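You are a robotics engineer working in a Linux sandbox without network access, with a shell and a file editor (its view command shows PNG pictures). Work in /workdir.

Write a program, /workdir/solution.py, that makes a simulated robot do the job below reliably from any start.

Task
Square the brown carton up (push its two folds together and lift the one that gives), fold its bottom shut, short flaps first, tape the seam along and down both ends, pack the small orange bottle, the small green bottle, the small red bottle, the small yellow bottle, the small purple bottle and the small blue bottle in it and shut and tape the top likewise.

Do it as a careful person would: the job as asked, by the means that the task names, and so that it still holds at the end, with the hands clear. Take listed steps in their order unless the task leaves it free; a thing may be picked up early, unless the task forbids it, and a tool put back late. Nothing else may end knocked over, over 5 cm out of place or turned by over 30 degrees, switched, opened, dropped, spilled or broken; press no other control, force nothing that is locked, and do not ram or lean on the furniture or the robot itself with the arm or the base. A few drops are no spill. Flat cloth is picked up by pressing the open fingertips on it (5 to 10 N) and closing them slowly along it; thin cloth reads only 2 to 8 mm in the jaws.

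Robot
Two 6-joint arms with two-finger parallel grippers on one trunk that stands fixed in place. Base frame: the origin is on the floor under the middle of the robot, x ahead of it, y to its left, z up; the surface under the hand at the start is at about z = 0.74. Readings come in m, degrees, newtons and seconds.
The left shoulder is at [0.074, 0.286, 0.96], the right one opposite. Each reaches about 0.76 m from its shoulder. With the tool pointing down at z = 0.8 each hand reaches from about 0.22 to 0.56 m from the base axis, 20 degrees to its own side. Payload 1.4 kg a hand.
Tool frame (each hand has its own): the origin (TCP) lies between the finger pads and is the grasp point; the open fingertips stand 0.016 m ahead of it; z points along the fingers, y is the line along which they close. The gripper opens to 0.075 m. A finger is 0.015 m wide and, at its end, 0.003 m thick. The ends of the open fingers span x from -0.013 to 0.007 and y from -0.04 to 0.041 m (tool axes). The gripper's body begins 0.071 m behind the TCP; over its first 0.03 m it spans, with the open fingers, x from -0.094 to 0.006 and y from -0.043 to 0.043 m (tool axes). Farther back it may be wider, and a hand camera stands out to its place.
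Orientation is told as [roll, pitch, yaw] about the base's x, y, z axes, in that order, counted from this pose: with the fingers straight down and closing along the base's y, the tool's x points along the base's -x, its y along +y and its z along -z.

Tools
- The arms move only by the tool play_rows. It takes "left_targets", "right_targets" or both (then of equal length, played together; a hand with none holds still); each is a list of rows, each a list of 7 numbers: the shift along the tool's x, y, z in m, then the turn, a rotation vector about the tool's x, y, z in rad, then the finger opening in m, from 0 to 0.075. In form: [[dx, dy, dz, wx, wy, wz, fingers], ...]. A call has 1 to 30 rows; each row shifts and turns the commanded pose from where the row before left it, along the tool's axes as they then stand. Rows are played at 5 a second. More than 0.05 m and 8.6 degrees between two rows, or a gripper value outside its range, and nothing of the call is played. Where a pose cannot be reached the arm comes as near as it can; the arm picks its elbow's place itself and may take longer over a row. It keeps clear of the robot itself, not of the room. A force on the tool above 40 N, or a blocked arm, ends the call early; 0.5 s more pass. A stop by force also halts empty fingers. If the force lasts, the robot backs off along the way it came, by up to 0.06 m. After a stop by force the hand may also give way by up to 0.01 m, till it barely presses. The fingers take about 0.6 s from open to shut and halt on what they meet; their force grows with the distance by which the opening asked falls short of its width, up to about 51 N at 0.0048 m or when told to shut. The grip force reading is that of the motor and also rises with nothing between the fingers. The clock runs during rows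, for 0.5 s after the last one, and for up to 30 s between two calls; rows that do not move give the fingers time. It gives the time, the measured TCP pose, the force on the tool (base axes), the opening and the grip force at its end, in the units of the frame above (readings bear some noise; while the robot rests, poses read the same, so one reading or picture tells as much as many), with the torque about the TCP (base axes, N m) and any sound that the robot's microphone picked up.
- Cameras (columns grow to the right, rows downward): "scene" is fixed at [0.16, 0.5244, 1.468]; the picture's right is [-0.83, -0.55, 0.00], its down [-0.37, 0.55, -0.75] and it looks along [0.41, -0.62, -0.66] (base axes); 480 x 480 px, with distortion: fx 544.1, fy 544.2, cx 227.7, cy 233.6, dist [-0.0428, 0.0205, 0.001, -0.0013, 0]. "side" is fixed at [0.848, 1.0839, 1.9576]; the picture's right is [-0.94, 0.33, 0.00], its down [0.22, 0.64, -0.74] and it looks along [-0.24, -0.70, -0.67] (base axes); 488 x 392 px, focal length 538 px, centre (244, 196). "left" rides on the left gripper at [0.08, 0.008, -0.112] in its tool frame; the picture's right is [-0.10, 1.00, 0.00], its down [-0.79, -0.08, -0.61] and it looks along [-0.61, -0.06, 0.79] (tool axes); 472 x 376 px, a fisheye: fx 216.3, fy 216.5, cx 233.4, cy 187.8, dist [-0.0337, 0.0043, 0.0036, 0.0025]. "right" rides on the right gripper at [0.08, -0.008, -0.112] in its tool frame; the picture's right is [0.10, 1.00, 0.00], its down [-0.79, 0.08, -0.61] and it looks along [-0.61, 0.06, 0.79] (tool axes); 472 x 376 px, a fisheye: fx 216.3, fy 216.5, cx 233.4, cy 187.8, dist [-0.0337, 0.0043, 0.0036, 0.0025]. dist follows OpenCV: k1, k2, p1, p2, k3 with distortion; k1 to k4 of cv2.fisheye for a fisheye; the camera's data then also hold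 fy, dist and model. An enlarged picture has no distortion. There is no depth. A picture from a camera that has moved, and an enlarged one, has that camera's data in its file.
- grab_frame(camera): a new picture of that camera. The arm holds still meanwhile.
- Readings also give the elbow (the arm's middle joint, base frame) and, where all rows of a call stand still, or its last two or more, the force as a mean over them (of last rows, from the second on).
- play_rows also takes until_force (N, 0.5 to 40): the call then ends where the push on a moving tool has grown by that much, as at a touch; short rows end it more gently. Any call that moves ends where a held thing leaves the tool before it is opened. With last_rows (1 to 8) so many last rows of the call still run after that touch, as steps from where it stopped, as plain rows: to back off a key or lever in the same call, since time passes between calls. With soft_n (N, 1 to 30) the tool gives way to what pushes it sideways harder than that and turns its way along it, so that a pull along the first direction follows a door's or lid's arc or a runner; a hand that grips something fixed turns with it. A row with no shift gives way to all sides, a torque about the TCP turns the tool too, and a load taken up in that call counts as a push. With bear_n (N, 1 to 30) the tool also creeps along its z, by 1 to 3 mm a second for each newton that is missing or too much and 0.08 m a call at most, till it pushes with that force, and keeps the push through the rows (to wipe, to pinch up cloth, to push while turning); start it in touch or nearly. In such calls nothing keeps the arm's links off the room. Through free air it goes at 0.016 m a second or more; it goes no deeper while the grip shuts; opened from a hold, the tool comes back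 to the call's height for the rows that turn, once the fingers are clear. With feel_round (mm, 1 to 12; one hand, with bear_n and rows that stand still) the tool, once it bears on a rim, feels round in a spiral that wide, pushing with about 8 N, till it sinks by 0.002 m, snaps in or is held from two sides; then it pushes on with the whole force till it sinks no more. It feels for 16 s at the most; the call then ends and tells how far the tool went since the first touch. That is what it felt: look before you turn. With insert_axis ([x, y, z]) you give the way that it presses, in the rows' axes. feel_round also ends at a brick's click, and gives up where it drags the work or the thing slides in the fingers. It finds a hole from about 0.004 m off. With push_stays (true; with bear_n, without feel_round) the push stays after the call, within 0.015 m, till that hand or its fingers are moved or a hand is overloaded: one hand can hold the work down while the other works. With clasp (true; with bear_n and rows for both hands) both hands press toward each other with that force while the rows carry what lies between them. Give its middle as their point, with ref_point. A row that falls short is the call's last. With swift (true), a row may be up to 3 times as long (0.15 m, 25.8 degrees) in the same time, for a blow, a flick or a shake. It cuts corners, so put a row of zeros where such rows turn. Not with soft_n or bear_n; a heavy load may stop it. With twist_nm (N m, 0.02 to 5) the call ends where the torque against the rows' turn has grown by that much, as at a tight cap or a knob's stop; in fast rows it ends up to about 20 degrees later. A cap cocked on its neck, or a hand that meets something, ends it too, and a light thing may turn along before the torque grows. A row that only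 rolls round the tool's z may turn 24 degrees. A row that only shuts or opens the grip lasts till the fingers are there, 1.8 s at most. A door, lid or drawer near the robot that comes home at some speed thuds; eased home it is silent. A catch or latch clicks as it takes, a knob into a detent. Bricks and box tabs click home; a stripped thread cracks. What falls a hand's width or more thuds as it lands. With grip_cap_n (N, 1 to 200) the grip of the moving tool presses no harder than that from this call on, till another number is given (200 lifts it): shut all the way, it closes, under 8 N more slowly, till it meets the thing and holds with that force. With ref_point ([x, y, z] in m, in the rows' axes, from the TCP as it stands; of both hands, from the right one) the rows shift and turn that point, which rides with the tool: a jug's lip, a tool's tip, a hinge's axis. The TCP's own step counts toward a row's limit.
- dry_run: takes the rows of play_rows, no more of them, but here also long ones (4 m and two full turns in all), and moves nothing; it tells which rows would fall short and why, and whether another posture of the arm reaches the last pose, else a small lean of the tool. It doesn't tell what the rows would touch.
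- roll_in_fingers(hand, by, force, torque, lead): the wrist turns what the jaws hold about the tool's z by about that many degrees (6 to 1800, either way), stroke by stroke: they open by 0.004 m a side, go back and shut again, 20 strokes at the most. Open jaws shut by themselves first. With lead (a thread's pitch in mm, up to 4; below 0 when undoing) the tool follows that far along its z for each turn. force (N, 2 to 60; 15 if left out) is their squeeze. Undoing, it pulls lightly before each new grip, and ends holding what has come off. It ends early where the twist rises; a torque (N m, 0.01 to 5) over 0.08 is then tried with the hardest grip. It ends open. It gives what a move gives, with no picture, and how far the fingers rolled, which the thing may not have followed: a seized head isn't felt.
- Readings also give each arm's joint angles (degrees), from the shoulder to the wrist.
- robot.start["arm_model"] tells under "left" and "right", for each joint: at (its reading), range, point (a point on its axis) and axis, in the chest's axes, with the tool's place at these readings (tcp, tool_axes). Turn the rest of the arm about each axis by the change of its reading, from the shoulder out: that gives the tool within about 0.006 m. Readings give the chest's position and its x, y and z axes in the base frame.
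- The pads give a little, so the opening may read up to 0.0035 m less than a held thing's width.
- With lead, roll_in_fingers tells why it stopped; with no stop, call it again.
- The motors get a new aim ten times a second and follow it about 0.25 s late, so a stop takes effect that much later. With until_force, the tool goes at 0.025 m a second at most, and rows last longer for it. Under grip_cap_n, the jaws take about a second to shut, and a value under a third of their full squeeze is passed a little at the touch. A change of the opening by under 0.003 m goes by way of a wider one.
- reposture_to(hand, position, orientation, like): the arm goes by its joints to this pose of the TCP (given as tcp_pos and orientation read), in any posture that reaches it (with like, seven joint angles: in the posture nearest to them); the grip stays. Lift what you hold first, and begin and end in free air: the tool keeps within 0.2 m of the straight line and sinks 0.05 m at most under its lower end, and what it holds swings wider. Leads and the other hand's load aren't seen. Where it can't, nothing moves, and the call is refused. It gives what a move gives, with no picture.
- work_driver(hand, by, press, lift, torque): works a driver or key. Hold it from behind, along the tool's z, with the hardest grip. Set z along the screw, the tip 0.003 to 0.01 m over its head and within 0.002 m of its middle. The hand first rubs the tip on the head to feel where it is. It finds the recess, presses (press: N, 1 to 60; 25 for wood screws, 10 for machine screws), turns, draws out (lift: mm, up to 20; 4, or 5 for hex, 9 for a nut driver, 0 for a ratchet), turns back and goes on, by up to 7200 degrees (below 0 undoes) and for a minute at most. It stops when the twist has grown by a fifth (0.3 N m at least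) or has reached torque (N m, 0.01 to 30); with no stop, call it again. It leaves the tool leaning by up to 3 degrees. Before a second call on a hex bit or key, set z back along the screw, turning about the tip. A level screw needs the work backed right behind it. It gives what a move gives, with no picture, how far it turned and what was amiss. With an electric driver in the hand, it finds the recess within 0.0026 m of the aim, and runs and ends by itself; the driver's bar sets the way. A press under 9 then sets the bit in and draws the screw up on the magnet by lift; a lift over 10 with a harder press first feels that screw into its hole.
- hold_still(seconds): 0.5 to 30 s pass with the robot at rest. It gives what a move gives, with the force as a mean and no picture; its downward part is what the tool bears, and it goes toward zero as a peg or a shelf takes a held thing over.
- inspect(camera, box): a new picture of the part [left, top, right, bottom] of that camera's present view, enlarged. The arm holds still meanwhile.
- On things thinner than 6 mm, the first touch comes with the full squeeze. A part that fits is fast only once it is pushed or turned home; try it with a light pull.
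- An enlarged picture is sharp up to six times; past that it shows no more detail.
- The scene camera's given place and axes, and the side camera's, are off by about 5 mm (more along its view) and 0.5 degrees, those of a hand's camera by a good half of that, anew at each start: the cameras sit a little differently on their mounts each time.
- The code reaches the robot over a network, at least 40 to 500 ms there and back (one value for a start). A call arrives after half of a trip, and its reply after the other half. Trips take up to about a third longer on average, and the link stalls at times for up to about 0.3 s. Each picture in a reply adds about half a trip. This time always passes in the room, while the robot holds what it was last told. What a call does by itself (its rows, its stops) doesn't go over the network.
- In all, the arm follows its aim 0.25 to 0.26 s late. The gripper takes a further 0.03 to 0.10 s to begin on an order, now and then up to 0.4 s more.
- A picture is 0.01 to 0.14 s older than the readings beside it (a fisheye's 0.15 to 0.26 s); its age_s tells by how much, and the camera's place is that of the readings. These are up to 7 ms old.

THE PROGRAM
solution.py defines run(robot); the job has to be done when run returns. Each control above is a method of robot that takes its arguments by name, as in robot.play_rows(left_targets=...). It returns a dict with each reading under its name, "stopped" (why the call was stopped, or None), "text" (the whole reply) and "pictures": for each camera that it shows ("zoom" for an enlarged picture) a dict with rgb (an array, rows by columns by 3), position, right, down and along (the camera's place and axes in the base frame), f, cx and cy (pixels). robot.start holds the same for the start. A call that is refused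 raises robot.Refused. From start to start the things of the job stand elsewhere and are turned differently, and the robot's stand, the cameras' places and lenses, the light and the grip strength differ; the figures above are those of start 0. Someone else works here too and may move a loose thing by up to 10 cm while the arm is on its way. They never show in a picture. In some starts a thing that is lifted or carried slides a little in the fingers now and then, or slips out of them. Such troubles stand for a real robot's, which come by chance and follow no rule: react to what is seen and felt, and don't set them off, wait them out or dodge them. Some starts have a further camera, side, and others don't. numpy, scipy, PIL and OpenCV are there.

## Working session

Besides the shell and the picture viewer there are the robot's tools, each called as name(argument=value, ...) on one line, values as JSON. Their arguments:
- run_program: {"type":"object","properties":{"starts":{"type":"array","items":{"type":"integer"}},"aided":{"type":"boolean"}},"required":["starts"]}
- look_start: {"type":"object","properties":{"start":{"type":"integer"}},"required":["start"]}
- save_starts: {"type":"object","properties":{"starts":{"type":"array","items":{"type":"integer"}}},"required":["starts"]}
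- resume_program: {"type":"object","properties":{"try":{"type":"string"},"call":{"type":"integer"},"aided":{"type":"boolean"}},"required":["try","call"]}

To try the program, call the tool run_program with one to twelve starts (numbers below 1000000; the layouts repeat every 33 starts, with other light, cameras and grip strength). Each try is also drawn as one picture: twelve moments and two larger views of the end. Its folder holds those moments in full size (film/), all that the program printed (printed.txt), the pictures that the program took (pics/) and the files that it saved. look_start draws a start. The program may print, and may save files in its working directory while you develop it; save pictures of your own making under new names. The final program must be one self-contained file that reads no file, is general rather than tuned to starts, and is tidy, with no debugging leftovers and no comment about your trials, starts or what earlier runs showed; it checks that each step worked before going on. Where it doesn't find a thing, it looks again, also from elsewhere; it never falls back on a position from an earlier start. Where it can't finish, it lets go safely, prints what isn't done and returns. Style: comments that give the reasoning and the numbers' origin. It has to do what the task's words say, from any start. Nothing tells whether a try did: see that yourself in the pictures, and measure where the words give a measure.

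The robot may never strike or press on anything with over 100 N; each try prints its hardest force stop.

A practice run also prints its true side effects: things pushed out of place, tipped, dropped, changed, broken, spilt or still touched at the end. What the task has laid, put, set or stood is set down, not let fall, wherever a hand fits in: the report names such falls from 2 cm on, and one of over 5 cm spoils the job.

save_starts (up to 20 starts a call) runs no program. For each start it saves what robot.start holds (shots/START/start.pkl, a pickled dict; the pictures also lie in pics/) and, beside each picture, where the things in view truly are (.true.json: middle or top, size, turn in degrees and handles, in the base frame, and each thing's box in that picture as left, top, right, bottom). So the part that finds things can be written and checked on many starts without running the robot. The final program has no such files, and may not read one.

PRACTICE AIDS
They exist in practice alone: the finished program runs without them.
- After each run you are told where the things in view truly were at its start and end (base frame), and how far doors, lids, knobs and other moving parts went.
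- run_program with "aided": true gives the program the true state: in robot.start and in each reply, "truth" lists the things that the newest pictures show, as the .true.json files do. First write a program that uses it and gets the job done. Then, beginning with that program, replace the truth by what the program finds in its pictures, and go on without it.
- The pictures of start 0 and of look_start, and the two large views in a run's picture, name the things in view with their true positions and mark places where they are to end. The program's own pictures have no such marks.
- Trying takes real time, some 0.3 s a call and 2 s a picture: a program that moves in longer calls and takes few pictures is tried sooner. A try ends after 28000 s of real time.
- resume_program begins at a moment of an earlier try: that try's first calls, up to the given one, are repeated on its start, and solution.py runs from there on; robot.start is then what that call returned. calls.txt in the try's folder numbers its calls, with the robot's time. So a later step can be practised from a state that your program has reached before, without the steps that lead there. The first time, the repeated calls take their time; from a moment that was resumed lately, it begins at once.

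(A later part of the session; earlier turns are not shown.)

```bash
cd /workdir; cat src/see.py
```

```text
# The carton: half the inner length and width, the walls' height, the flaps' depth and the card's thickness.
LONG, WIDE, HIGH, FLAP, CARD = 0.08, 0.055, 0.125, 0.055, 0.0035
# The moments (N m) at which a flap's crease yields, from the push that folds it. Let go, a flap springs back by nearly half.
SHORT_CREASE, LONG_CREASE = 0.19, 0.27
# The upper flaps of the standing carton, by their place in Sight.angles, and the way that each one's wall faces.
NEAR, FAR, RIGHT, LEFT = 1, 2, 3, 4
OUT = {NEAR: X, FAR: -X, RIGHT: Y, LEFT: -Y}


def panels(square=90.0, upper=(0, 0, 0, 0), lower=(0, 0, 0, 0)):
    """The carton's 12 panels as (pose, half sizes), seen from the middle of its upper rim.

    x runs along the seam. square is the angle between the walls; the flaps go in the order +x, -x, +y, -y.
    """
    across, out = vec(cosd(square), sind(square), 0), []
    for k, (middle, along) in enumerate(((LONG * X, across), (-LONG * X, -across), (WIDE * across, -X), (-WIDE * across, X))):
        half, drop = (WIDE, CARD) if k < 2 else (LONG, 0.0)
        wall = pose(middle - HIGH / 2 * Z, axes(Z, x=along))
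        out.append((wall @ pose(-CARD / 2 * Y), vec(half, CARD / 2, HIGH / 2 - drop)))
        for s, fold in ((1, upper[k]), (-1, lower[k])):
            hinge = wall @ pose(s * (HIGH / 2 - drop) * Z, rot(X, -s * fold))
            out.append((hinge @ pose(vec(0, -CARD / 2, s * FLAP / 2)), vec(half - CARD, CARD / 2, FLAP / 2)))
    return out


def placed(T, solids):
    return [(T @ S, half) for S, half in solids]


def ramp(a, low, high):
    return np.clip((a - low) / (high - low), 0, 1)


def sample(image, q):
    q = (q - 0.5).astype(np.float32)
    return cv2.remap(image, q[..., 0], q[..., 1], cv2.INTER_LINEAR)


def grid(xs, ys, zs):
    return np.stack(np.meshgrid(xs, ys, zs, indexing="ij"), -1).reshape(-1, 3)


def ring(radius, z=0.0, n=12):
    return np.array([(radius * cosd(a), radius * sind(a), z) for a in np.arange(n) * 360 / n])


def tinted(cam, hue, spread, least):
    """How surely each pixel has this hue, with at least so much colour."""
    return ramp(np.abs(wrap(cam["hue"] - hue)), spread + 8, spread) * ramp(cam["colour"], 0.6 * least, 1.4 * least)


def sorted_out(cam):
    """Adds to a picture what its pixels show. Colours are log ratios to the grey table, which undoes cast and exposure."""
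    r, g, b = np.log(cv2.GaussianBlur(cam["rgb"].astype(np.float32), (0, 0), 0.7) + 3).transpose(2, 0, 1)
    values = np.dstack([r - g, g - b, g])
    table = sample(values, project(cam, grid(np.arange(0.3, 0.62, 0.01), np.arange(-0.45, 0.45, 0.01), TABLE))[None])[0]
    grey = [v[(np.hypot(v[:, 0], v[:, 1] - 0.08) < 0.18) & (v[:, 2] > np.log(70))] for v in (table, values[::5, ::5].reshape(-1, 3))]
    red, yellow, light = (values - np.median(grey[len(grey[0]) < 100], axis=0)).transpose(2, 0, 1)
    cam = dict(cam, light=light, hue=atan2d(yellow, red), colour=np.hypot(red, yellow))
    dark = cv2.morphologyEx(np.uint8((light < -0.7) & (red + yellow < 0.2)), cv2.MORPH_OPEN, np.ones((5, 5)))
    return dict(cam, card=tinted(cam, 55, 12, 0.2) * ramp(light, -1.8, -1.5), tape=tinted(cam, 55, 12, 0.55), blue=tinted(cam, -140, 25, 0.3),
                clear=np.float32(1 - cv2.dilate(dark, np.ones((5, 5)), borderValue=1)))


def on_level(cam, pixel, z):
    """The point at height z that a pixel shows, or None if it is far off the table."""
    P = grid(np.arange(0, 1, 0.03), np.arange(-0.9, 0.9, 0.03), z)
    p = P[np.linalg.norm(project(cam, P) - pixel, axis=1).argmin()]
    for _ in range(3):
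        q = project(cam, [p, p + 0.001 * X, p + 0.001 * Y])
        p = p + np.r_[0.001 * np.linalg.lstsq((q[1:] - q[0]).T, pixel - q[0], rcond=None)[0], 0].clip(-0.03, 0.03)
    return p if np.linalg.norm(project(cam, p) - pixel) < 1 else None


def match(cam, marks, low, high):
    """The level pose, with (x, y, yaw) between low and high, in which the marks (image, points, weight) score best."""
    chance = np.random.default_rng(0)
    tried = chance.uniform(low, high, (12000, 3))
    for spread in (0.015, 0.01, 0.007, 0.004, 0.002, 0.001, 0.0):
        x, y, c, s = tried[:, :1], tried[:, 1:2], cosd(tried[:, 2:]), sind(tried[:, 2:])
        shares = [sample(cam[image], project(cam, np.stack([x + c * P[:, 0] - s * P[:, 1], y + s * P[:, 0] + c * P[:, 1], 0 * x + P[:, 2]], -1))).mean(1)
                  for image, P, _ in marks]
        score = np.array([weight for *_, weight in marks]) @ shares
        tried = np.repeat(tried[np.argsort(-score)[:150]], 12, axis=0)
        tried += chance.normal(size=tried.shape) * vec(1, 1, 800) * spread * (np.arange(len(tried)) % 12 > 0)[:, None]
    return pose(vec(*tried[0, :2], 0), rot(Z, tried[0, 2])), score.max()


def table_edge(cam):
    """The x of the table's near edge: the farthest line across the picture at which the plain grey ends."""
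    xs, ys = np.arange(0.16, 0.47, 0.002), np.arange(-0.45, 0.55, 0.005)
    q = project(cam, grid(xs, ys, TABLE)).reshape(len(xs), len(ys), 2)
    light, colour, clear = (cv2.blur(sample(cam[k], q), (5, 1)) for k in ("light", "colour", "clear"))
    grey = (colour[8:] < 0.1) & (np.abs(light[8:]) < 0.4) & (np.minimum(clear[8:], clear[:-8]) > 0.9) & (colour[:-8] < 0.25)
    step = ramp(np.abs(light[6:-2] - light[2:-6]) + np.abs(colour[6:-2] - colour[2:-6]), 0.04, 0.1)
    score = (step * grey).sum(1) / (grey.sum(1) + 15)
    return xs[4:-4][score > 0.75 * score.max()][-1] - 0.003


# The bottles: their height and radius, their black caps' height and radius, and the hues of what they hold.
TALL, ROUND, CAP_TALL, CAP_ROUND = 0.107, 0.021, 0.015, 0.016
CAP_LEVEL = TABLE + TALL - CAP_TALL / 2
HUES = {"orange": 55, "green": 125, "red": 5, "yellow": 89, "purple": -75, "blue": -120}


def bottles_in(cam):
    """The upright bottles in a picture, as (cap's middle, its seeming size over the true one, share of each hue)."""
    dark = cv2.morphologyEx(np.uint8((cam["light"] < -1.0) & (cam["colour"] < 0.35)), cv2.MORPH_OPEN, np.ones((3, 3)))
    count, _, sizes, middles = cv2.connectedComponentsWithStats(cv2.morphologyEx(dark, cv2.MORPH_CLOSE, np.ones((3, 3))))
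    shades, found = [tinted(cam, hue, 14, 0.3) + 0.5 * tinted(cam, hue, 28, 0.3) for hue in HUES.values()], []
    for area, middle in zip(sizes[1:, 4], middles[1:] + 0.5):
        p = on_level(cam, middle, CAP_LEVEL) if area > 30 else None
        if p is None:
            continue
        outline = project(cam, p + np.vstack([ring(CAP_ROUND, s * CAP_TALL / 2, 24) for s in (-1, 1)]))
        # Blur takes about a pixel off a cap. The lower the camera, the more its size has to tell its distance.
        size, eye = (np.sqrt(area) + 1.2) / np.sqrt(cv2.contourArea(cv2.convexHull(np.float32(outline)))), cam["position"]
        nearer = size ** ramp(eye[2] - p[2], 0.3, 0.03)
        p, size, outline = eye + (p - eye) / nearer, size / nearer, middle + (outline - middle) * size
        # A white label may hide most of the colour.
        below = project(cam, p + grid((-0.012, 0, 0.012), (-0.012, 0, 0.012), np.linspace(-0.09, -0.025, 9)))[None]
        shares = np.array([sample(shade, below).mean() for shade in shades])
        inside, around = (np.median(sample(cam["light"], (middle + k * (outline - middle))[None])) for k in (0.5, 1.5))
        if 0.85 < size < 1.2 and abs(p[2] - CAP_LEVEL) < 0.025 and shares.max() > 0.06 and around > inside + 0.45:
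            found.append((p, size, shares))
    return found


def lying_in(cam, colour, low, high, others):
    """The pose of a fallen bottle (on the table under its middle, x toward its cap) outside of the solids in others; None if it does not show."""
    shown = np.ones_like(cam["light"])
    for solids in others:
        cv2.fillConvexPoly(shown, cv2.convexHull(np.int32(project(cam, edge_points(solids)).clip(-9999, 9999))), 0)
    cam = dict(cam, dark=shown * ramp(cam["light"], -0.7, -1.1) * ramp(cam["colour"], 0.45, 0.3), drink=shown * tinted(cam, HUES[colour], 16, 0.5))
    body = np.linspace(-0.048, 0.008, 8)
    marks = [("dark", grid((0.041, 0.046, 0.051), (-0.012, 0, 0.012), 0), 0.45), ("dark", ring(0.032) + 0.046 * X, -0.7),
             ("drink", grid(body, (-0.016, 0, 0.016), 0), 0.55), ("drink", np.vstack([grid(body, (-0.028, 0.028), 0), grid(-0.075, (-0.01, 0.01), 0)]), -0.6)]
    M, score = match(cam, [(image, P + (TABLE + ROUND) * Z, weight) for image, P, weight in marks], low, high)
    print("   lying", colour, M[:2, 3].round(3), round(yaw_of(M)), round(score, 2), TRUTH.get("small %s bottle" % colour, {}).get("centre"))  # DBG
    return shifted(M, TABLE * Z) if score > 0.49 else None


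# The tape gun as it lies on its side, seen from its middle: x runs from the handle to the roller, z up.
GUN_HEIGHT, ROLL, ROLLER = 0.029, vec(0.037, 0.009, 0), vec(0.142, -0.051, 0)


def gun_in(cam):
    """The gun's pose in a picture, by its blue hub in the brown roll and its blue handle; None if it does not show."""
    along = np.linspace(-0.151, -0.028, 8)
    marks = [("blue", ROLL + np.vstack([ring(0.033, 0.025), ring(0.015, 0.025, 6)]), 0.2),
             ("tape", ROLL + np.vstack([ring(0.043, 0.025), ring(0.051, 0.025), ring(0.051, 0.01)]), 0.45),
             ("blue", grid(along, (-0.026, -0.01), (-0.012, 0.012)), 0.45), ("blue", grid(along, (-0.04, 0.004), 0), -0.3)]
    marks = [(image, P + (TABLE + GUN_HEIGHT) * Z, weight) for image, P, weight in marks]
    G, score = match(cam, [(image, P - ROLL, weight) for image, P, weight in marks], (0.22, 0.05, -60), (0.8, 0.6, 120))
    return G @ pose((TABLE + GUN_HEIGHT) * Z - ROLL) if score > 0.6 else None


def roll_in(cam, G):
    """How far the tape roll is from where the gun's pose G has it, by the rims of its face (radii 0.038 and 0.055 m)."""
    best = NONE
    for step in (0.006, 0.002, 0.0005):
        tried = best + step * grid(*np.tile(np.arange(-6, 7), (3, 1)))
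        score = sum(side * inside * sample(cam["tape"], project(cam, apply(G, tried[:, None] + ROLL + ring(radius + side * step, 0.025, 36)))).mean(1)
                    for radius, inside in ((0.038, 1), (0.055, -1)) for side in (-1, 1))
        best = tried[score.argmax()]
    return best


def first_hit(eye, P, solids):
    """For the rays from eye through P: how far they go, and which solid they meet."""
    rays = (P - eye) / np.linalg.norm(P - eye, axis=1, keepdims=True)
    depth = np.full((len(solids), len(P)), 9.0)
    for d, (T, half) in zip(depth, solids):
        ends = (np.array([-half, half])[:, None] - apply(inv(T), eye)) / (rays @ T[:3, :3] + 1e-12)
        near, far = ends.min(0).max(1), ends.max(0).min(1)
        d[(near < far) & (near > 0)] = near[(near < far) & (near > 0)]
    return depth.min(0), depth.argmin(0)


# Points along the edges of a panel's two faces, in shares of its half sizes, and the edges' directions.
EDGES = np.array([(s, face, end, 1, 0, 0) for s in np.linspace(-0.9, 0.9, 10) for face in (-1, 1) for end in (-1, 1)] +
                 [(end, face, s, 0, 0, 1) for s in np.linspace(-0.85, 0.85, 7) for face in (-1, 1) for end in (-1, 1)])


def edge_points(solids):
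    return np.vstack([apply(T, EDGES[:, :3] * half) for T, half in solids])


def edge_offsets(cam, solids, reach):
    """Looks for the solids' edges in a picture: which points show, their normals, how far off they lie, how surely."""
    P, eye = edge_points(solids), cam["position"]
    far = np.linalg.norm(P - eye, axis=1)
    aside = np.cross(P - eye, np.vstack([EDGES[:, 3:] @ T[:3, :3].T for T, _ in solids]))
    aside *= (1.5 * far / cam["f"] / (np.linalg.norm(aside, axis=1) + 1e-9))[:, None]
    (da, a), (db, b) = first_hit(eye, P - aside, solids), first_hit(eye, P + aside, solids)
    facing = np.array([T[:3, 1] for T, _ in solids])
    outline = (db > 8) * 1.0 - (da > 8)
    inner = (np.maximum(da, db) < 8) & (a != b) & ((np.abs(da - db) > 0.03) | (np.abs((facing[a] * facing[b]).sum(1)) < 0.8))
    shown = np.flatnonzero(((outline != 0) | inner & (reach < 3)) & (first_hit(eye, P, solids)[0] > far - 0.001))
    q, outline = project(cam, P[shown]), outline[shown, None]
    normal = project(cam, (P + aside)[shown]) - q
    normal /= np.linalg.norm(normal, axis=1, keepdims=True) + 1e-9
    steps = np.arange(-2.5 * reach, 2.5 * reach + 0.1, 0.5)

    def across(image, shift):
        return sample(cam[image], q[:, None] + (steps[:, None] + shift) * normal[:, None])

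    edge = np.where(outline, ramp(outline * (across("card", -1.2) - across("card", 1.2)), 0.2, 0.8),
                    0.5 * ramp(np.abs(across("light", -1) - across("light", 1)), 0.08, 0.4))
    edge = edge ** 2 * across("clear", 0) * np.exp(-0.5 * (steps / reach) ** 2)
    total = edge.sum(1)
    seen = (outline[:, 0] != 0) & (across("clear", 0).min(1) > 0.5)
    return shown, normal, edge @ steps / (total + 1e-9), total / (total + 0.7), seen


# The outline of an open finger as its camera sees it, in the tool's axes: up the back edge, round the tip, down the outer side.
FINGER = np.array([(-39.5, 37.5, -34.6), (-23, 37.5, -8.6), (-8, 37.5, 13.1), (5, 37.5, 15.4), (5, 40.2, 16.6), (5, 44, -5.6),
                   (5, 52.2, -27.6), (5, 62.5, -51.6)]) / 1000


def mount_error(cam, T):
    """How far a hand's camera is from its given place, in the axes of the tool T, by where it sees its own open fingers."""
    P, ahead = (np.array([a + (s + more) * (b - a) for line in (FINGER, FINGER[::-1] * (1, -1, 1)) for a, b in zip(line, line[1:])
                          for s in (0.2, 0.5, 0.8)]) for more in (0, 0.01))
    normal = (project(cam, apply(T, ahead)) - project(cam, apply(T, P)))[:, ::-1] * (1, -1)
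    normal /= np.linalg.norm(normal, axis=1, keepdims=True)
    best = NONE
    for step, pixels in ((0.002, 2.5), (0.0007, 1.5), (0.00025, 1)):
        tried = best + step * grid(*np.outer((1, 1, 2), np.arange(-5, 6))) @ np.array([cam[k] for k in ("right", "down", "along")])
        q = project(cam, apply(T, P) - tried[:, None])
        best = tried[np.tanh(2 * (sample(cam["light"], q + pixels * normal) - sample(cam["light"], q - pixels * normal))).mean(1).argmax()]
    return best @ T[:3, :3]


CAMERAS = ("scene",) + HANDS


def nudged(T, e):
    """T, shifted by e[:3] (cm) and turned about its own origin by e[3:] (degrees)."""
    return pose(T[:3, 3] + e[:3] / 100, Rotation.from_rotvec(np.radians(e[3:6])).as_matrix() @ T[:3, :3])


def bottle_solid(cap):
    return pose(vec(*cap[:2], TABLE + TALL / 2)), vec(ROUND, ROUND, TALL / 2)


def gun_solids(G):
    return placed(G, [(pose(vec(0.065, 0, 0)), vec(0.09, 0.063, GUN_HEIGHT)), (pose(vec(-0.09, -0.018, 0)), vec(0.064, 0.011, 0.016))])


# The rim of the flat carton's bottom end, seen from the middle of the wall that it lies on. Its layers gape by 2 degrees.
FLAT = pose(vec(WIDE, -HIGH / 2, 0.0055), rot(X, 90))


class Sight:
    """Keeps track of the things on the table, and of how far the three cameras are from where they are said to be."""

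    def __init__(self, arms):
        self.arms, arms.things = arms, self.things
        self.edge, self.gun, self.gun_home = None, None, None
        self.bottles, self.fallen, self.moved, self.packed, self.taken = {}, {}, [], {}, {}
        self.rim, self.angles, self.maybe = None, np.zeros(9), []
        self.scene_off, self.mounts = np.zeros(6), {hand: [NONE] for hand in HANDS}
        self.doubt = np.diag(np.r_[np.full(6, 0.6), np.full(12, 1.5)] ** 2)

    def solids(self, change=np.zeros(15)):
        a = self.angles + change[6:]
        return placed(nudged(self.rim, change), panels(a[0], a[1:5], a[5:]))

    def things(self):
        """All that stands in an arm's way. The instruction card leans back from 0.4 m behind the table's edge."""
        card = [] if self.edge is None else [(pose(vec(self.edge + 0.45, 0, TABLE + 0.11), rot(Y, 20)), vec(0.01, 0.22, 0.125))]
        bottles = [bottle_solid(p) for p in self.bottles.values()] + [(shifted(M, ROUND * Z), vec(TALL / 2, ROUND, ROUND)) for M in self.fallen.values()]
        return card + bottles + ([] if self.gun is None else gun_solids(self.gun)) + ([] if self.rim is None else self.solids())

    def corrected(self, name, cam, change=np.zeros(6)):
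        if name in HANDS:
            q = ik(name, self.arms.read(name))
            M = fk(name, q + change) @ inv(fk(name, q - self.arms.off[name]))
        else:
            M = nudged(pose(cam["position"]), self.scene_off + change) @ pose(-np.asarray(cam["position"]))
        return dict(cam, position=apply(M, cam["position"]), **{k: M[:3, :3] @ cam[k] for k in ("right", "down", "along")})

    def picture(self, name):
        """A new picture, in which what the arms hide is marked as not clear."""
        cam = sorted_out(self.arms.robot.grab_frame(camera=name)["pictures"][name])
        if name in HANDS:
            T, errors = self.arms.reading(name), self.mounts[name]
            if len(errors) < 7 and self.arms.width(name) > OPEN - 0.0006:
                errors += [mount_error(cam, T)] * 2
            cam["position"] = cam["position"] + T[:3, :3] @ np.median(errors, axis=0)
        for hand in set(HANDS) - {name}:
            for p, r in zip(*body(hand, self.arms.read(hand))):
                depth = (p - cam["position"]) @ cam["along"]
                if r > 0.035 and depth > 0.08:
                    cv2.circle(cam["clear"], project(cam, p).clip(-9999, 9999).astype(int), int(0.036 * cam["f"] / np.linalg.norm(p - cam["position"])), 0, -1)
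        return cam

    def view(self, name):
        return self.corrected(name, self.picture(name))

    def seat(self):
        low = min(T[2, 3] - np.abs(T[2, :3]) @ half for T, half in self.solids())
        self.rim = shifted(self.rim, (TABLE - low) * Z)

    def find(self, cam):
        """Moves the carton, in its present shape, to where it best covers the card in a picture."""
        P = edge_points(self.solids())[::7]
        middle = (P.min(0) + P.max(0)) / 2
        marks = [("card", middle * Z + size * (P - middle), weight) for size, weight in ((0.93, 1), (1.2, -0.5))]
        self.rim = match(cam, marks, (self.edge, -0.3, -90), (self.edge + 0.38, 0.4, 90))[0] @ shifted(self.rim, -level(middle))

    def fit(self, views, prior):
        """Fits the carton's edges and the cameras' errors to pictures: the share of its outline found, the changes, their weights."""
        x = np.zeros(33)
        for reach in (14, 10, 7, 5, 3.5, 2.5, 1.8, 1.3):
            solids = self.solids(x[:15])
            P = edge_points(solids)
            moved = [edge_points(self.solids(x[:15] + 0.05 * k)) for k in np.eye(15)]
            H, g, counts = prior.copy(), -prior @ x, []
            for name, view in views.items():
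                own = slice(15 + 6 * CAMERAS.index(name), 21 + 6 * CAMERAS.index(name))
                cam = self.corrected(name, view, x[own])
                i, normal, offset, weight, seen = edge_offsets(cam, solids, reach)
                q, J = project(cam, P[i]), np.zeros((33, len(i)))
                J[:15] = [((project(cam, M[i]) - q) * normal).sum(1) / 0.05 for M in moved]
                J[own] = [((project(self.corrected(name, view, x[own] + 0.05 * k), P[i]) - q) * normal).sum(1) / 0.05 for k in np.eye(6)]
                counts.append(((weight[seen] > 0.4).sum(), seen.sum() + 5))
                weight = weight / (1 + reach) ** 2
                H, g = H + J * weight @ J.T, g + J * weight @ offset
            x = x + np.linalg.solve(H, g)
        found, expected = np.transpose(counts)
        return (found.sum() / expected.sum() + max(found / expected)) / 2, x, H, self.rim, self.angles

    def look(self, *names, shift=1.5, turn=6.0, angles=(4, 4, 4, 4, 4), lift=0.0):
        """Fits the carton to new pictures. The numbers say how far it may be from the last estimate (cm, degrees)."""
        if not lift:
            self.seat()
        if MOCK and self.rim is not None and (self.gun is not None or self.bottles or self.packed): self.arms.robot.n += len(names); return {}  # DBG
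        views = {n: self.picture(n) for n in names}
        prior = np.diag(np.r_[shift, shift, lift, 5 * lift, 5 * lift, turn, angles, np.zeros(22)] ** 2 + 1e-6)
        # An arm's error changes with its posture and with the play in its joints.
        drift = np.r_[np.zeros(6), np.tile(vec(0.3, 0.3, 0.3, 0.8, 0.8, 0.8), 2)] * np.repeat([n in names for n in CAMERAS], 6)
        prior[15:, 15:] = self.doubt + np.diag(drift ** 2)
        prior, guesses, best = np.linalg.inv(prior), [(self.rim, self.angles)] + self.maybe, (-1,)
        # If little of its outline is where it should be, the carton is searched for all over the table.
        for name in (None, *names):
            for self.rim, self.angles in guesses if best[0] < 0.6 else ():
                if name:
                    self.find(self.corrected(name, views[name]))
                other = self.fit(views, prior)
                if best[0] > 0: print("   refind", name, round(best[0], 2), round(other[0], 2))  # DBG
                best = other if other[0] > best[0] + (0.1 if name else 0.03) else best
        share, x, H, self.rim, self.angles = best
        if share < 0.3:
            report(self, views, share)  # DBG
            raise Trouble("the carton is not to be seen as it should be")
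        self.rim, self.angles, self.maybe = nudged(self.rim, x), self.angles + x[6:15], []
        self.scene_off, self.doubt = self.scene_off + x[15:21], np.linalg.inv(H)[15:, 15:]
        for h, change in zip(HANDS, x[21:].reshape(2, 6)):
            self.arms.correct(h, self.arms.off[h] + change)
        report(self, views, share)  # DBG
        return {name: self.corrected(name, view) for name, view in views.items()}
```

```bash
cd /workdir; sed -n 1,330p src/job1.py
```

```text
def check(ok, otherwise):
    if not ok:
        raise Trouble(otherwise)


def reach(hand, p):
    return np.hypot(p[0] - 0.06, p[1] - 0.3 * SIDE[hand])


def aimed(hand, p, lean, turn=0.0):
    return at(p, reaching(hand, p, lean, turn))


def backed(T, by):
    return T @ pose(-by * Z)


def rests(eye):
    """At rest the left arm is out of the sight of the scene camera at eye, which stands to the left, and the right hand overlooks the bottles."""
    sight = np.linspace(eye, grid((0.3, 0.55), (-0.1, 0.15), 0.8), 40).reshape(-1, 3), 0.0
    left = [aimed("left", vec(0.06 + 0.27 * cosd(a), 0.3 + 0.27 * sind(a), 0.98), 15) for a in (68, 85, 100)]
    return {"left": max(left, key=lambda T: min(apart(body("left", T), sight), -0.015)), "right": aimed("right", vec(0.29, -0.38, 0.98), 12, 25)}


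def rest(A, *hands):
    for hand in hands:
        A.travel(hand, A.rests[hand], OPEN)


def peer(A, hand, p, normal):
    """Brings a hand's camera to where it sees p ahead of its fingers, from 0.22 m and from the side that normal points to."""
    free, chance, best = A.freedom(hand, OPEN), np.random.default_rng(0), (-9, ik(hand, A.goal[hand]))
    for _ in range(2500):
        q = best[1] + chance.normal(size=6) * chance.choice((2, 6, 20))
        T = fk(hand, q)
        d = apply(T, vec(0.08, 0, -0.112)) - p
        x, y, z = -unit(d) @ T[:3, :3]
        merit = min(unit(d) @ normal, 0.65) + 3 * min(0.15 - abs(x + 0.17), 0.55 - abs(y), z, 0) - 2 * abs(np.linalg.norm(d) - 0.22)
        if merit > best[0] and T[2, 3] > TABLE + 0.14 and free(T).min() > 0.035:
            best = merit, q
    A.travel(hand, fk(hand, best[1]), OPEN)


def overlook(A, S, hand, y, lean=20):
    """Holds the hand's camera over the table. It looks 37 degrees ahead of the fingers, so only an upright hand sees the near edge."""
    T, free = at(vec(min(S.edge + 0.08, 0.4) + 0.002 * lean, y, 0.94), tool(lean, 0, 100 * (y - 0.3 * SIDE[hand]))), A.freedom(hand, OPEN)
    places = [shifted(T, d) for d in grid(0, SIDE[hand] * vec(0, 0.06, 0.12), (0, 0.04, 0.08))]
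    A.travel(hand, max(places, key=lambda T: min(free(T).min(), 0.02)), OPEN)


def lookouts(A, S, hand, ys):
    """Yields the cameras to look with: the scene camera and the hand's, again and again from other places."""
    yield from (hand, "scene")
    for y, lean in zip(ys, (3, 30, 30, 3)):
        overlook(A, S, hand, y, lean)
        yield from (hand, "scene")


def flat(S):
    """Where the flat carton lies: on the table under the middle of its lower long wall, x toward the farther fold."""
    return S.rim @ inv(FLAT)


def lies_flat(S):
    return S.angles[0] < 45 and S.rim[2, 2] < 0.5


def slotted(S, cam, x):
    """How plainly a picture shows dark slots between the flat carton's upper flaps, at x."""
    P = grid(x + np.linspace(-0.01, 0.01, 21), np.outer((-1, 1), np.linspace(0.07, 0.108, 8)).ravel(), 0.009)
    light, card = (sample(cam[k], project(cam, apply(flat(S), P)).reshape(21, -1, 2)) for k in ("light", "card"))
    shown = card.mean(0) > 0.6
    across = light @ shown / (shown.sum() + 2)
    return np.median(across) - across.min()


def find_flat(A, S):
    for hand, y in (("right", -0.15), ("left", 0.15), ("right", -0.05)):
        overlook(A, S, hand, y)
        S.rim, S.angles = pose(TABLE * Z, rot(Z, -90)) @ FLAT, np.r_[2, np.zeros(8)]
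        # The outline is nearly the same a quarter turn on, and quite the same half a turn on. The slots lie 0.11 m from one fold only.
        for name in (hand, "scene"):
            S.find(S.view(name))
            S.maybe += [(turned(S.rim, apply(flat(S), WIDE * X), Z, a), S.angles) for a in (0, 90)]
        with contextlib.suppress(Trouble):
            if sum(slotted(S, cam, 0.082) - slotted(S, cam, 0.028) for cam in S.look("scene", hand, shift=2, angles=np.zeros(5)).values()) > 0:
                S.rim = turned(S.rim, apply(flat(S), WIDE * X), Z, 180)
            return
        rest(A, hand)
    raise Trouble("the carton is not to be seen")


def find_gun(A, S):
    for name in lookouts(A, S, "left", (0.3, 0.4, 0.15, 0.1)):
        S.gun = gun_in(S.view(name))
        if S.gun is not None:
            return
    raise Trouble("the tape gun is not to be seen")


def spot_bottles(S, cam):
    """Notes the bottles that a picture shows standing on the table. Away from its known place, a bottle's colour has to be plain."""
    others = gun_solids(S.gun) + S.solids()
    found = [(cap, size, shares) for cap, size, shares in bottles_in(cam) if S.edge - 0.01 < cap[0] < S.edge + 0.45 and
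             (cam.get("model") != "fisheye" or np.linalg.norm(cap - cam["position"]) < 0.42) and room((cap[None] - 0.09 * Z, 0), others) > 0.008]
    score = np.zeros((len(found), len(HUES)))
    for i, (cap, size, shares) in enumerate(found):
        for k, colour in enumerate(HUES):
            if colour in S.bottles:
                way = np.linalg.norm(cap - S.bottles[colour])
                score[i, k] = 1 + shares[k] if way < 0.035 else shares[k] * (1 - 2 * abs(size - 1)) * (way < 0.13) - 0.5
            elif colour not in S.packed and colour not in S.fallen:
                score[i, k] = shares[k] * (1 - 2 * abs(size - 1))
    seen = {list(HUES)[k]: found[i][:2] for i, k in zip(*linear_sum_assignment(score.clip(0), maximize=True)) if score[i, k] > 0.1}
    S.bottles.update({colour: level(cap) + CAP_LEVEL * Z for colour, (cap, _) in seen.items()})
    spotted(S, "right" if cam.get("model") == "fisheye" else "scene", cam, seen)  # DBG
    return {colour: cap for colour, (cap, _) in seen.items()}


def spot_fallen(S, cam, colour, low, high):
    M = lying_in(cam, colour, low, high, [] if lies_flat(S) else [S.solids()])
    if M is not None:
        S.fallen[colour] = M


def find_bottles(A, S):
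    """Finds every bottle that is not yet packed, and stands up those that have fallen."""
    def missing():
        return [colour for colour in HUES if colour not in {**S.bottles, **S.fallen, **S.packed}]

    for _ in range(12):
        for name in lookouts(A, S, "right", (-0.33, -0.28, -0.1, -0.12)):
            # From afar a bottle that lies looks much like one that stands, so only the hand's camera looks for those.
            cam = S.view(name)
            spot_bottles(S, cam)
            for colour in missing() if name in HANDS else ():
                spot_fallen(S, cam, colour, (S.edge, -0.6, -180), (S.edge + 0.45, 0.12, 180))
            if not missing():
                break
        check(not missing(), "the %s bottle is not to be seen" % " and the ".join(missing()))
        if not S.fallen:
            return
        raise_bottle(A, S, min(S.fallen, key=lambda colour: reach("right", S.fallen[colour][:3, 3])))
    raise Trouble("a fallen bottle does not come up")


def survey(A, S):
    A.rests = rests(np.asarray(S.picture("scene")["position"]))
    rest(A, *HANDS)
    S.edge = table_edge(S.view("scene"))
    find_flat(A, S)
    overlook(A, S, "left", 0.27)
    S.edge = table_edge(S.look(*CAMERAS, angles=np.zeros(5))["scene"]) if not MOCK else S.edge
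    find_gun(A, S)
    print("   gun", (S.gun[:3, 3] - TRUTH["blue tape gun"]["centre"]).round(3), round(yaw_of(S.gun) - TRUTH["blue tape gun"]["yaw"])) if "blue tape gun" in TRUTH else 0  # DBG
    find_bottles(A, S)


def work_place(S):
    """The rim's level pose while the carton stands: well on the table, and where both wrists keep 15 degrees from their limits."""
    return blend(pose(vec(0.415, 0.02, 0), rot(Z, -155)), pose(vec(0.47, -0.014, 0), rot(Z, -158)), ramp(S.edge, 0.32, 0.4))


def pressing(hand, p):
    """A fingertip on p, as upright as the reach allows."""
    return aimed(hand, p, np.interp(reach(hand, p), (0.42, 0.62), (10, 35)))


def drags(S):
    """The ways on which the flat carton's middle is dragged to lie before the robot, bottom flaps toward it, 50 degrees at a time."""
    start, beside = flat(S) @ pose(WIDE * X), S.gun[1, 3] - 0.085
    end, turn = vec(max(0.48, S.edge + 0.145), np.clip(beside - 0.14, -0.015, 0.075), TABLE), wrap(-88 - yaw_of(start))
    if abs(turn) < 10 and np.abs(end - start[:3, 3]).max() < 0.022:
        return []
    way, count = [], 1 + int(abs(turn) / 50)
    for s in np.linspace(0, 1, 12 * count + 1):
        M = pose(start[:3, 3] + s * (end - start[:3, 3]), rot(Z, yaw_of(start) + s * turn))
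        # Its corners swing out as it turns, and have to pass the gun.
        over = apply(M, grid((-0.135, 0.135), (-0.118, 0.118), 0))[:, 1].max() - beside
        way.append(shifted(M, -np.clip(over, 0, 0.2 * min(s, 1 - s)) * Y))
    return [way[12 * k:12 * k + 13] for k in range(count)]


def dragging(hand, way):
    spot = way[len(way) // 2][1, :3] * SIDE[hand] * 0.085 + 0.01 * Z
    return [pressing(hand, apply(M, spot)) for M in way]


def lay_ready(A, S):
    for _ in range(6):
        if not drags(S):
            return
        for hand in HANDS:
            A.travel(hand, shifted(dragging(hand, drags(S)[0])[0], 0.05 * Z), 0)
        S.look(*HANDS, angles=np.zeros(5))
        for way in drags(S)[:1]:
            poses = {hand: dragging(hand, way) for hand in HANDS}
            A.both(*(shifted(poses[hand][0], 0.02 * Z) for hand in HANDS), speed=0.08)
            A.both(*(poses[hand][0] for hand in HANDS), (-5 * Z, -5 * Z), speed=0.04)
            # The pads grip the card twice as well as the card grips the table, which holds back with half the push.
            A.play({hand: [(b, 0, 2.5 * unit(apply(b, TIP) - apply(a, TIP) + 1e-6) - 5 * Z) for a, b in zip(p, p[1:])] for hand, p in poses.items()})
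            state(A, "dragged")  # DBG
            A.ease_off(*HANDS)
            A.both(*(shifted(A.goal[hand], 0.06 * Z) for hand in HANDS), speed=0.08)
            S.rim = way[-1] @ inv(way[0]) @ S.rim
            S.look(*CAMERAS, shift=2.5, turn=12, angles=np.zeros(5))
    raise Trouble("the flat carton does not come along")


# The point of the tool that goes to the middle of a bottle's cap: the fingertips then reach just past the cap.
CAP_GRIP = vec(0, 0, 0.009)


def cap_grip(A, cap, leans):
    """The roomiest grip on a cap, as straight from the shoulder as may be. leans tells for each lean how much room counts."""
    free = A.freedom("right", 0.06)
    grips = [(at(cap, reaching("right", cap, lean, turn), CAP_GRIP), most) for lean, most in leans.items() for turn in (0, 20, -20, 45, -45)]
    rooms = [min(most, *((free(U) * vec(1, 1, 1, 0.3)).min() for U in (T, hover(T), shifted(T, 0.02 * Z)))) for T, most in grips]
    return grips[np.argmax(rooms)][0]


def hover(T):
    return shifted(backed(T, 0.05), 0.015 * Z)


def grip_bottle(A, S, colour, foot, T):
    """Grips the bottle at the pose foot with the tool at T, and lifts it. Returns the tool's pose as seen from the foot, or None after a miss."""
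    A.move("right", backed(T, 0.035), speed=0.08)
    A.settle("right")
    A.move("right", T, speed=0.05)
    A.settle("right", 0.003)
    hold = inv(foot) @ A.read("right")
    if 0.024 < A.fingers("right", 0) < 0.045 or MOCK:
        state(A, "gripped " + colour, ["right"])  # DBG
        # The closing fingers have drawn the bottle to their middle.
        hold = hold @ pose(apply(inv(hold), hold[2, 3] * Z)[1] * Y)
        S.taken["right"] = colour, foot[:3, 3], T
        A.carry("right", np.c_[apply(inv(hold), grid(0, 0, (0.02, 0.045, 0.07))), np.full(3, 0.024)], weight=1.0, middle=apply(inv(hold), 0.045 * Z))
        S.bottles.pop(colour, None)
        A.move("right", shifted(T, 0.025 * Z), speed=0.06)
        return hold
    A.fingers("right", 0.065)
    A.move("right", hover(T))
    return None


def take_bottle(A, S, colour, leans):
    """Takes a standing bottle by its cap."""
    for again in range(6):
        if colour not in S.bottles:
            find_bottles(A, S)
        guess = S.bottles.pop(colour)
        T = cap_grip(A, guess, leans)
        S.bottles[colour] = guess
        A.travel("right", backed(hover(T), 0.03 * (again % 2)), 0.07)
        cap = spot_bottles(S, S.view("right")).get(colour)
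        if cap is None:
            del S.bottles[colour]
        elif np.linalg.norm(cap - guess) < 0.035:
            hold = grip_bottle(A, S, colour, pose(vec(*cap[:2], TABLE)), shifted(T, cap - guess))
            if hold is not None:
                return hold
    raise Trouble("the %s bottle could not be gripped" % colour)


def set_bottle(A, T, opening):
    A.move("right", T, push=-3.5 * Z, speed=0.03)
    state(A, "down", ["right"])  # DBG
    check(A.miss("right")[2] > -0.014, "the bottle does not go down")
    A.load["right"] = 0.0, NONE
    A.ease_off("right")
    A.fingers("right", opening)
    A.carry("right")


def stand_bottle(A, S, colour, foot, T):
    """Stands the held bottle on the point foot of the table, where the tool's pose T puts it."""
    A.travel("right", shifted(T, 0.025 * Z))
    A.settle("right", 0.004)
    set_bottle(A, T, 0.065)
    S.bottles[colour] = level(foot) + CAP_LEVEL * Z
    A.move("right", hover(A.goal["right"]), speed=0.08)
    if colour not in spot_bottles(S, S.view("right")):
        A.move("right", hover(A.goal["right"]), speed=0.08)
        overlook(A, S, "right", foot[1])
        del S.bottles[colour]


def busy(S):
    """Balls that cover what the carton and the right hand sweep below the height of the caps."""
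    balls = [(apply(work_place(S), [vec(0, 0.05, TABLE)]), [0.158])]
    if lies_flat(S):
        ways = drags(S)
        last = ways[-1][-1] if ways else flat(S) @ pose(WIDE * X)
        sheet = grid(np.linspace(-0.135, 0.135, 8), np.linspace(-0.118, 0.118, 7), 0.05)
        grip = grid(np.linspace(0.05, 0.25, 6), np.linspace(-0.19, -0.07, 4), 0.05)
        balls += [(P, np.zeros(len(P))) for P in [apply(last, grip)] + [apply(M, sheet) for M in sum(ways, [last])]]
        balls += [body("right", T) for way in ways for T in dragging("right", way)[::3]]
    return [np.concatenate(part) for part in zip(*balls)]


def spare(swept, p):
    """How far a bottle at p is from being in the way, or too far off to be gripped from above."""
    return min(room(swept, [bottle_solid(p)]), 0.565 - reach("right", p))


def free_spot(A, S, holds, turns, wide=0.055):
    """The best pose on the table for a bottle that needs so wide a gap to the others, and that the tool has to hold in each of holds."""
    swept, free, origin = busy(S), A.freedom("right", 0.06), A.tip("right")

    def merit(P):
        foot = P[:3, 3]
        least = min(spare(swept, foot) - 0.015, 0.025, *(np.linalg.norm(level(cap - foot)) - wide for cap in S.bottles.values()))
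        rooms = [(free(shifted(P @ hold, 0.025 * Z)) * vec(1, 1, 1, 0.5)).min() for hold in holds] if least > 0 else [least - 1]
        return min(least, *rooms) - 0.02 * np.linalg.norm(foot - origin)

    feet = grid(S.edge + np.arange(0.05, 0.33, 0.015), np.arange(-0.42, -0.05, 0.015), TABLE)
    best = max((pose(p, rot(Z, bearing("right", p) + turn - atan2d(*holds[0][1::-1, 2]))) for p in feet for turn in turns), key=merit)
    print("   spot", origin.round(3), best[:3, 3].round(3), round(merit(best), 3), ik("right", best @ holds[0]).round())  # DBG
    return best


def make_room(A, S):
    """Stands those bottles aside that are in the way."""
    swept = busy(S)
    for _ in range(9):
        amiss = [colour for colour, cap in S.bottles.items() if spare(swept, cap) < (0.022 if lies_flat(S) and colour not in S.moved else 0.004)]
        if not amiss:
```

```bash
cd /workdir; sed -n 331,560p src/job1.py
```

```text
            return
        colour = min(amiss, key=lambda c: reach("right", S.bottles[c]))
        hold = take_bottle(A, S, colour, dict.fromkeys((20, 30, 40, 50, 60), 0.02))
        P = free_spot(A, S, [hold], (0, 30, -30))
        stand_bottle(A, S, colour, P[:3, 3], P @ hold)
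        S.moved.append(colour)
        if colour not in S.bottles:
            find_bottles(A, S)
    raise Trouble("there is no room for the bottles")


def body_grip(lean, flip):
    """The tool's pose on a lying bottle's body, with the wrist leaning toward the cap."""
    return at(vec(-0.008, 0, ROUND), rot(Y, lean) @ rot(Z, flip) @ DOWN, 0.005 * Z)


def raise_bottle(A, S, colour):
    """Stands a fallen bottle up. That takes a grip from the cap's side; where the arm does not get there, it first lays the bottle better."""
    guess, free = S.fallen.pop(colour), A.freedom("right", 0.06)

    def over(T):
        return shifted(backed(T, 0.06), 0.08 * Z)

    def merit(grip):
        T = guess @ body_grip(*grip)
        return min(0.012, *((free(U) * vec(1, 1, 1, 0.5)).min() for U in (shifted(T, 0.005 * Z), hover(T), over(T)))) + 0.007 * (grip[0] > 30)

    lean, flip = max(((lean, flip) for lean in (45, 36, 15, -5, -20, -35, -50) for flip in (0, 180)), key=merit)
    print("   raise", colour, lean, flip, round(merit((lean, flip)), 3), ik("right", guess @ body_grip(lean, flip)).round())  # DBG
    grip, S.fallen[colour], near = body_grip(lean, flip), guess, np.r_[guess[:2, 3], yaw_of(guess)]
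    A.travel("right", over(guess @ grip), 0.07)
    del S.fallen[colour]
    spot_fallen(S, S.view("right"), colour, near - (0.04, 0.04, 35), near + (0.04, 0.04, 35))
    if colour not in S.fallen or (gap(S.fallen[colour], guess) > vec(0.025, 15)).any():
        return
    M, turns = S.fallen.pop(colour), (0, 40, -40, 70, -70, 95, -95)
    laid = None if lean > 30 else free_spot(A, S, [grip, body_grip(45, 180)], turns, 0.09) @ grip
    hold = grip_bottle(A, S, colour, M @ pose(vec(-TALL / 2, 0, ROUND), rot(Y, 90)), M @ grip)
    if hold is None:
        return
    if laid is None:
        P = free_spot(A, S, [hold], turns, 0.07)
        stand_bottle(A, S, colour, P[:3, 3], P @ hold)
    else:
        A.travel("right", shifted(laid, 0.025 * Z))
        set_bottle(A, laid, 0.06)
        A.move("right", hover(A.goal["right"]), speed=0.05)
        S.fallen[colour] = laid @ inv(grip)


def sweep_flap(A, S):
    """One stroke of the left fingertip, which takes the flap by its edge and over the top while the right one pins the carton."""
    def scoop(p):
        return at(p, flat(S)[:3, :3] @ rot(X, 28) @ rot(Y, -15) @ DOWN)

    def places(up):
        angle = -S.angles[RIGHT]
        before = vec(0.125, -HIGH / 2 - FLAP * cosd(angle) - 0.016, max(FLAP * sind(angle) - 0.008, 0.003 + up))
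        # The pinning hand leans toward the flap no more than its reach needs, or its camera would be in the flap's way.
        pins = [flat(S) @ at(vec(0.128, 0.014, 0.01), rot(X, lean) @ rot(Y, 34) @ axes(-Z, x=-Y)) for lean in range(2, 30, 2)]
        return scoop(apply(flat(S), before)), shifted(max(pins, key=lambda T: min(margin("right", T), 14)), up * Z)

    def stroke(angles, shares):
        # The push points 25 degrees inside the arc, which keeps the fingertip from going over the edge.
        pushes = [s * LONG_CREASE / FLAP / cosd(25) * (cosd(a) * away + sind(a) * Z) for a, s in zip(np.minimum(1.5 * angles, 65 - angles), shares)]
        A.play({"left": [(scoop(hinge + FLAP * (sind(a) * Z - cosd(a) * away) + slide * min(a / 20, 1) * Z), 0, f) for a, f in zip(angles, pushes)],
                "right": [(A.goal["right"], 0, -np.interp(a, (30, 60), (12, 9.5)) * Z - 0.6 * level(f)) for a, f in zip(angles, pushes)]})
        state(A, "arc")  # DBG
        # A fingertip that has gone over the edge runs ahead by 6 mm for each newton of its push.
        return A.miss("left") @ away > -0.018

    for hand, T in zip(HANDS, places(0.04)):
        A.travel(hand, T, 0)
    S.look(*HANDS, angles=(0, 0, 0, S.angles[RIGHT] / 8, 0))
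    angle, away = max(-S.angles[RIGHT], 0), flat(S)[:3, 1]
    A.both(*places(0.02), speed=0.06)
    for hand in HANDS:
        A.settle(hand, 0.003)
    if angle < 18:
        # That flap overhangs the short one under it by 4 mm, so a fingertip that stands on the table catches it alone.
        A.both(*places(0), (-2 * Z, -6 * Z), speed=0.04)
        state(A, "planted")  # DBG
        # A leaning finger jams when it is pushed along the table, so the carton is brought to the finger.
        A.move("right", shifted(A.goal["right"], -0.03 * away), push=-4 * Z - 3 * away, speed=0.03)
        A.both(scoop(A.tip("left")), shifted(A.goal["right"], -A.miss("right")), (4 * away, -12 * Z - away), speed=0.03)
        state(A, "in")  # DBG
        # The edge first slides down the finger's smooth side to its rubber tip.
        hinge, slide, angle = A.tip("left") + FLAP * away, 0.008, 0
    else:
        A.both(*places(0), (NONE, -11 * Z), speed=0.04)
        hinge, slide = apply(flat(S), vec(0.125, -HIGH / 2, -0.008)), 0
    S.rim, S.angles[RIGHT] = shifted(S.rim, ((hinge - S.rim[:3, 3]) @ away + 0.004) * away), -angle
    S.maybe = [(S.rim, np.where(np.arange(9) == RIGHT, -a, S.angles)) for a in (0, 30, 55)]
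    if all(stroke(angles, np.clip(0.5 + (angles - angle) / 8, 0, 1)) for angles in np.linspace(angle, 118, 60).reshape(3, -1)):
        S.angles[RIGHT] = -55
        A.robot.hold_still(seconds=6)
        stroke(np.linspace(110, 55, 8), np.linspace(0.8, 0, 8))
    else:
        A.ease_off("left")
        A.move("left", shifted(A.goal["left"], (TABLE + 0.06 - A.tip("left")[2]) * Z), speed=0.08)
    A.move("left", shifted(A.goal["left"], 0.025 * Z - 0.04 * away), speed=0.08)
    A.ease_off("right")
    A.move("right", shifted(A.goal["right"], 0.07 * Z), speed=0.08)
    S.look(*HANDS, angles=(0, 0, 0, 12, 0))


def raise_flap(A, S):
    """Bends the upper long bottom flap up, to have a handle on the flat carton. Below 50 degrees no hand can grip it."""
    for _ in range(5):
        if S.angles[RIGHT] < -50:
            return
        sweep_flap(A, S)
    raise Trouble("the flap does not come up")


def flap_grip(angle):
    """The right hand's grip on the raised flap of the flat carton, seen from the middle of that flap's crease."""
    return pose(0.047 * X, rot(X, angle)) @ at(vec(0, CARD / 2, 0.028), rot(Y, 38) @ axes(-Z, x=X))


def crease(square, side):
    """The middle of a long flap's crease, seen from the rim."""
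    return pose(side * WIDE * vec(cosd(square), sind(square), 0))


def pinch(A, S, hand, grip, opening, **doubt):
    """Goes along the fingers to a flap and grips it. grip() gives the tool's pose from what is known of the carton."""
    for _ in range(4):
        guess = grip()
        A.travel(hand, backed(guess, 0.02 + opening), opening)
        S.look("scene", hand, **doubt)
        if gap(grip(), guess)[0] < 0.03:
            A.move(hand, backed(grip(), 0.04), speed=0.08)
            A.settle(hand, 0.003)
            A.move(hand, grip(), speed=0.06)
            A.settle(hand, 0.003)
            if 0.001 < A.fingers(hand, 0) < 0.005 or MOCK:
                state(A, "pinched", [hand])  # DBG
                return
            A.fingers(hand, opening)
            A.move(hand, backed(grip(), 0.05), speed=0.08)
    raise Trouble("the %s hand has missed the flap" % hand)


def pinch_raised(A, S):
    pinch(A, S, "right", lambda: S.rim @ crease(S.angles[0], 1) @ flap_grip(S.angles[RIGHT]), 0.04, angles=(S.angles[0] / 15, 0, 0, 8, 0))


def pinch_other(A, S):
    """Between the short flaps a strip of the other long flap, 0.05 m wide, stands free even while the carton is flat."""
    grip = at(vec(0.047, -CARD / 2, 0.033), rot(Y, 36) @ axes(-Z, x=X))
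    pinch(A, S, "left", lambda: S.rim @ crease(S.angles[0], -1) @ grip, 0.04, angles=(1, 0, 0, 5, 0), lift=0.8)


def stand_up(A, S):
    """Stands the flat carton up by its raised flap, bottom end up, and takes the opposite flap with the left hand."""
    rest(A, "left")
    pinch_raised(A, S)
    start, lying, W, poses = flat(S) @ pose(WIDE * X), (S.rim, S.angles), work_place(S), [A.goal["right"]]
    for s in np.linspace(0, 1, 12):
        middle = start[:3, 3] + s * (W[:3, 3] + vec(0.025, 0.045, 0) - start[:3, 3])
        middle[2] = TABLE + 0.015 + (HIGH / 2 + FLAP) * sind(90 * s)
        S.rim = pose(middle, rot(Z, yaw_of(start) + s * wrap(-160 - yaw_of(start))) @ rot(X, 90 - 90 * s)) @ pose(HIGH / 2 * Z)
        poses.append(S.rim @ inv(lying[0]) @ poses[0])
    S.rim = shifted(S.rim, -0.01 * Z)
    try:
        A.move("right", poses, speed=0.1, spin=25)
        A.move("right", shifted(poses[-1], -0.01 * Z), speed=0.04)
        A.settle("right")
        state(A, "stood", ["right"])  # DBG
        pinch_other(A, S)
        check(A.width("right") > 0.001, "the flap has slipped from the right hand")
    except Trouble:
        # A flat carton does not stand by itself, so it is laid down again.
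        A.fingers("left", 0.04)
        rest(A, "left")
        if A.width("right") > 0.001:
            A.move("right", poses[np.argmin([gap(T, A.goal["right"])[1] for T in poses])::-1], speed=0.08, spin=25)
        S.rim, S.angles = lying
        raise


def open_walls(A, S):
    """Draws the long walls apart by the gripped flaps. Held 45 degrees past square for 20 s, the folds spring back to square."""
    rim, end, (first, raised) = S.rim, shifted(work_place(S), (TABLE + HIGH + FLAP + 0.005) * Z), S.angles[[0, RIGHT]]
    grips = {hand: inv(rim @ crease(first, -SIDE[hand])) @ A.goal[hand] for hand in HANDS}

    def draw(squares, rims, force):
        S.rim, S.angles[0] = end, min(0.7 * squares.max(), 90)
        A.play({hand: [(K @ crease(a, -SIDE[hand]) @ grips[hand], 0, -SIDE[hand] * force * min(1, a / 15) * K[:3, :3] @ vec(-sind(a), cosd(a), 0))
                       for a, K in zip(squares, rims)] for hand in HANDS})
        state(A, "drawn")  # DBG

    for shares in np.linspace(0.015, 1, 36).reshape(3, -1):
        draw(np.interp(shares, (0, 1), (first, 135)), [blend(rim, end, min(1.5 * s, 1)) for s in shares], 5)
    A.robot.hold_still(seconds=20)
    draw(np.linspace(130, 90, 10), [end] * 10, 0)
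    A.both(*(shifted(A.goal[hand], -0.005 * Z) for hand in HANDS), (-Z, -Z), speed=0.03)
    A.fingers("left", 0.04)
    A.move("left", backed(A.goal["left"], 0.06))
    S.look("scene", "left")
    A.travel("left", shifted(A.goal["left"], 0.15 * Y))
    # The raised flap is bent back 15 degrees past straight.
    hinge, T = S.rim @ crease(S.angles[0], 1), A.goal["right"]
    A.move("right", [turned(T, hinge[:3, 3], hinge[:3, 0], a) for a in np.linspace(0, 15 - raised, 10)], push=-3 * Z)
    state(A, "straight", ["right"])  # DBG
    S.angles[RIGHT] = -5
    A.move("right", turned(T, hinge[:3, 3], hinge[:3, 0], -raised))
    A.fingers("right", 0.05)
    A.move("right", backed(A.goal["right"], 0.06))


def square_up(A, S):
    if lies_flat(S):
        make_room(A, S)
        lay_ready(A, S)
        raise_flap(A, S)
        mark(A, "1raised")  # DBG
        stand_up(A, S)
    else:
        pinch_raised(A, S)
        pinch_other(A, S)
    open_walls(A, S)
    S.look("scene", "right")
    state(A, "square", [])  # DBG
    check(abs(S.angles[0] - 90) < 10, "the carton has not stayed square")
```

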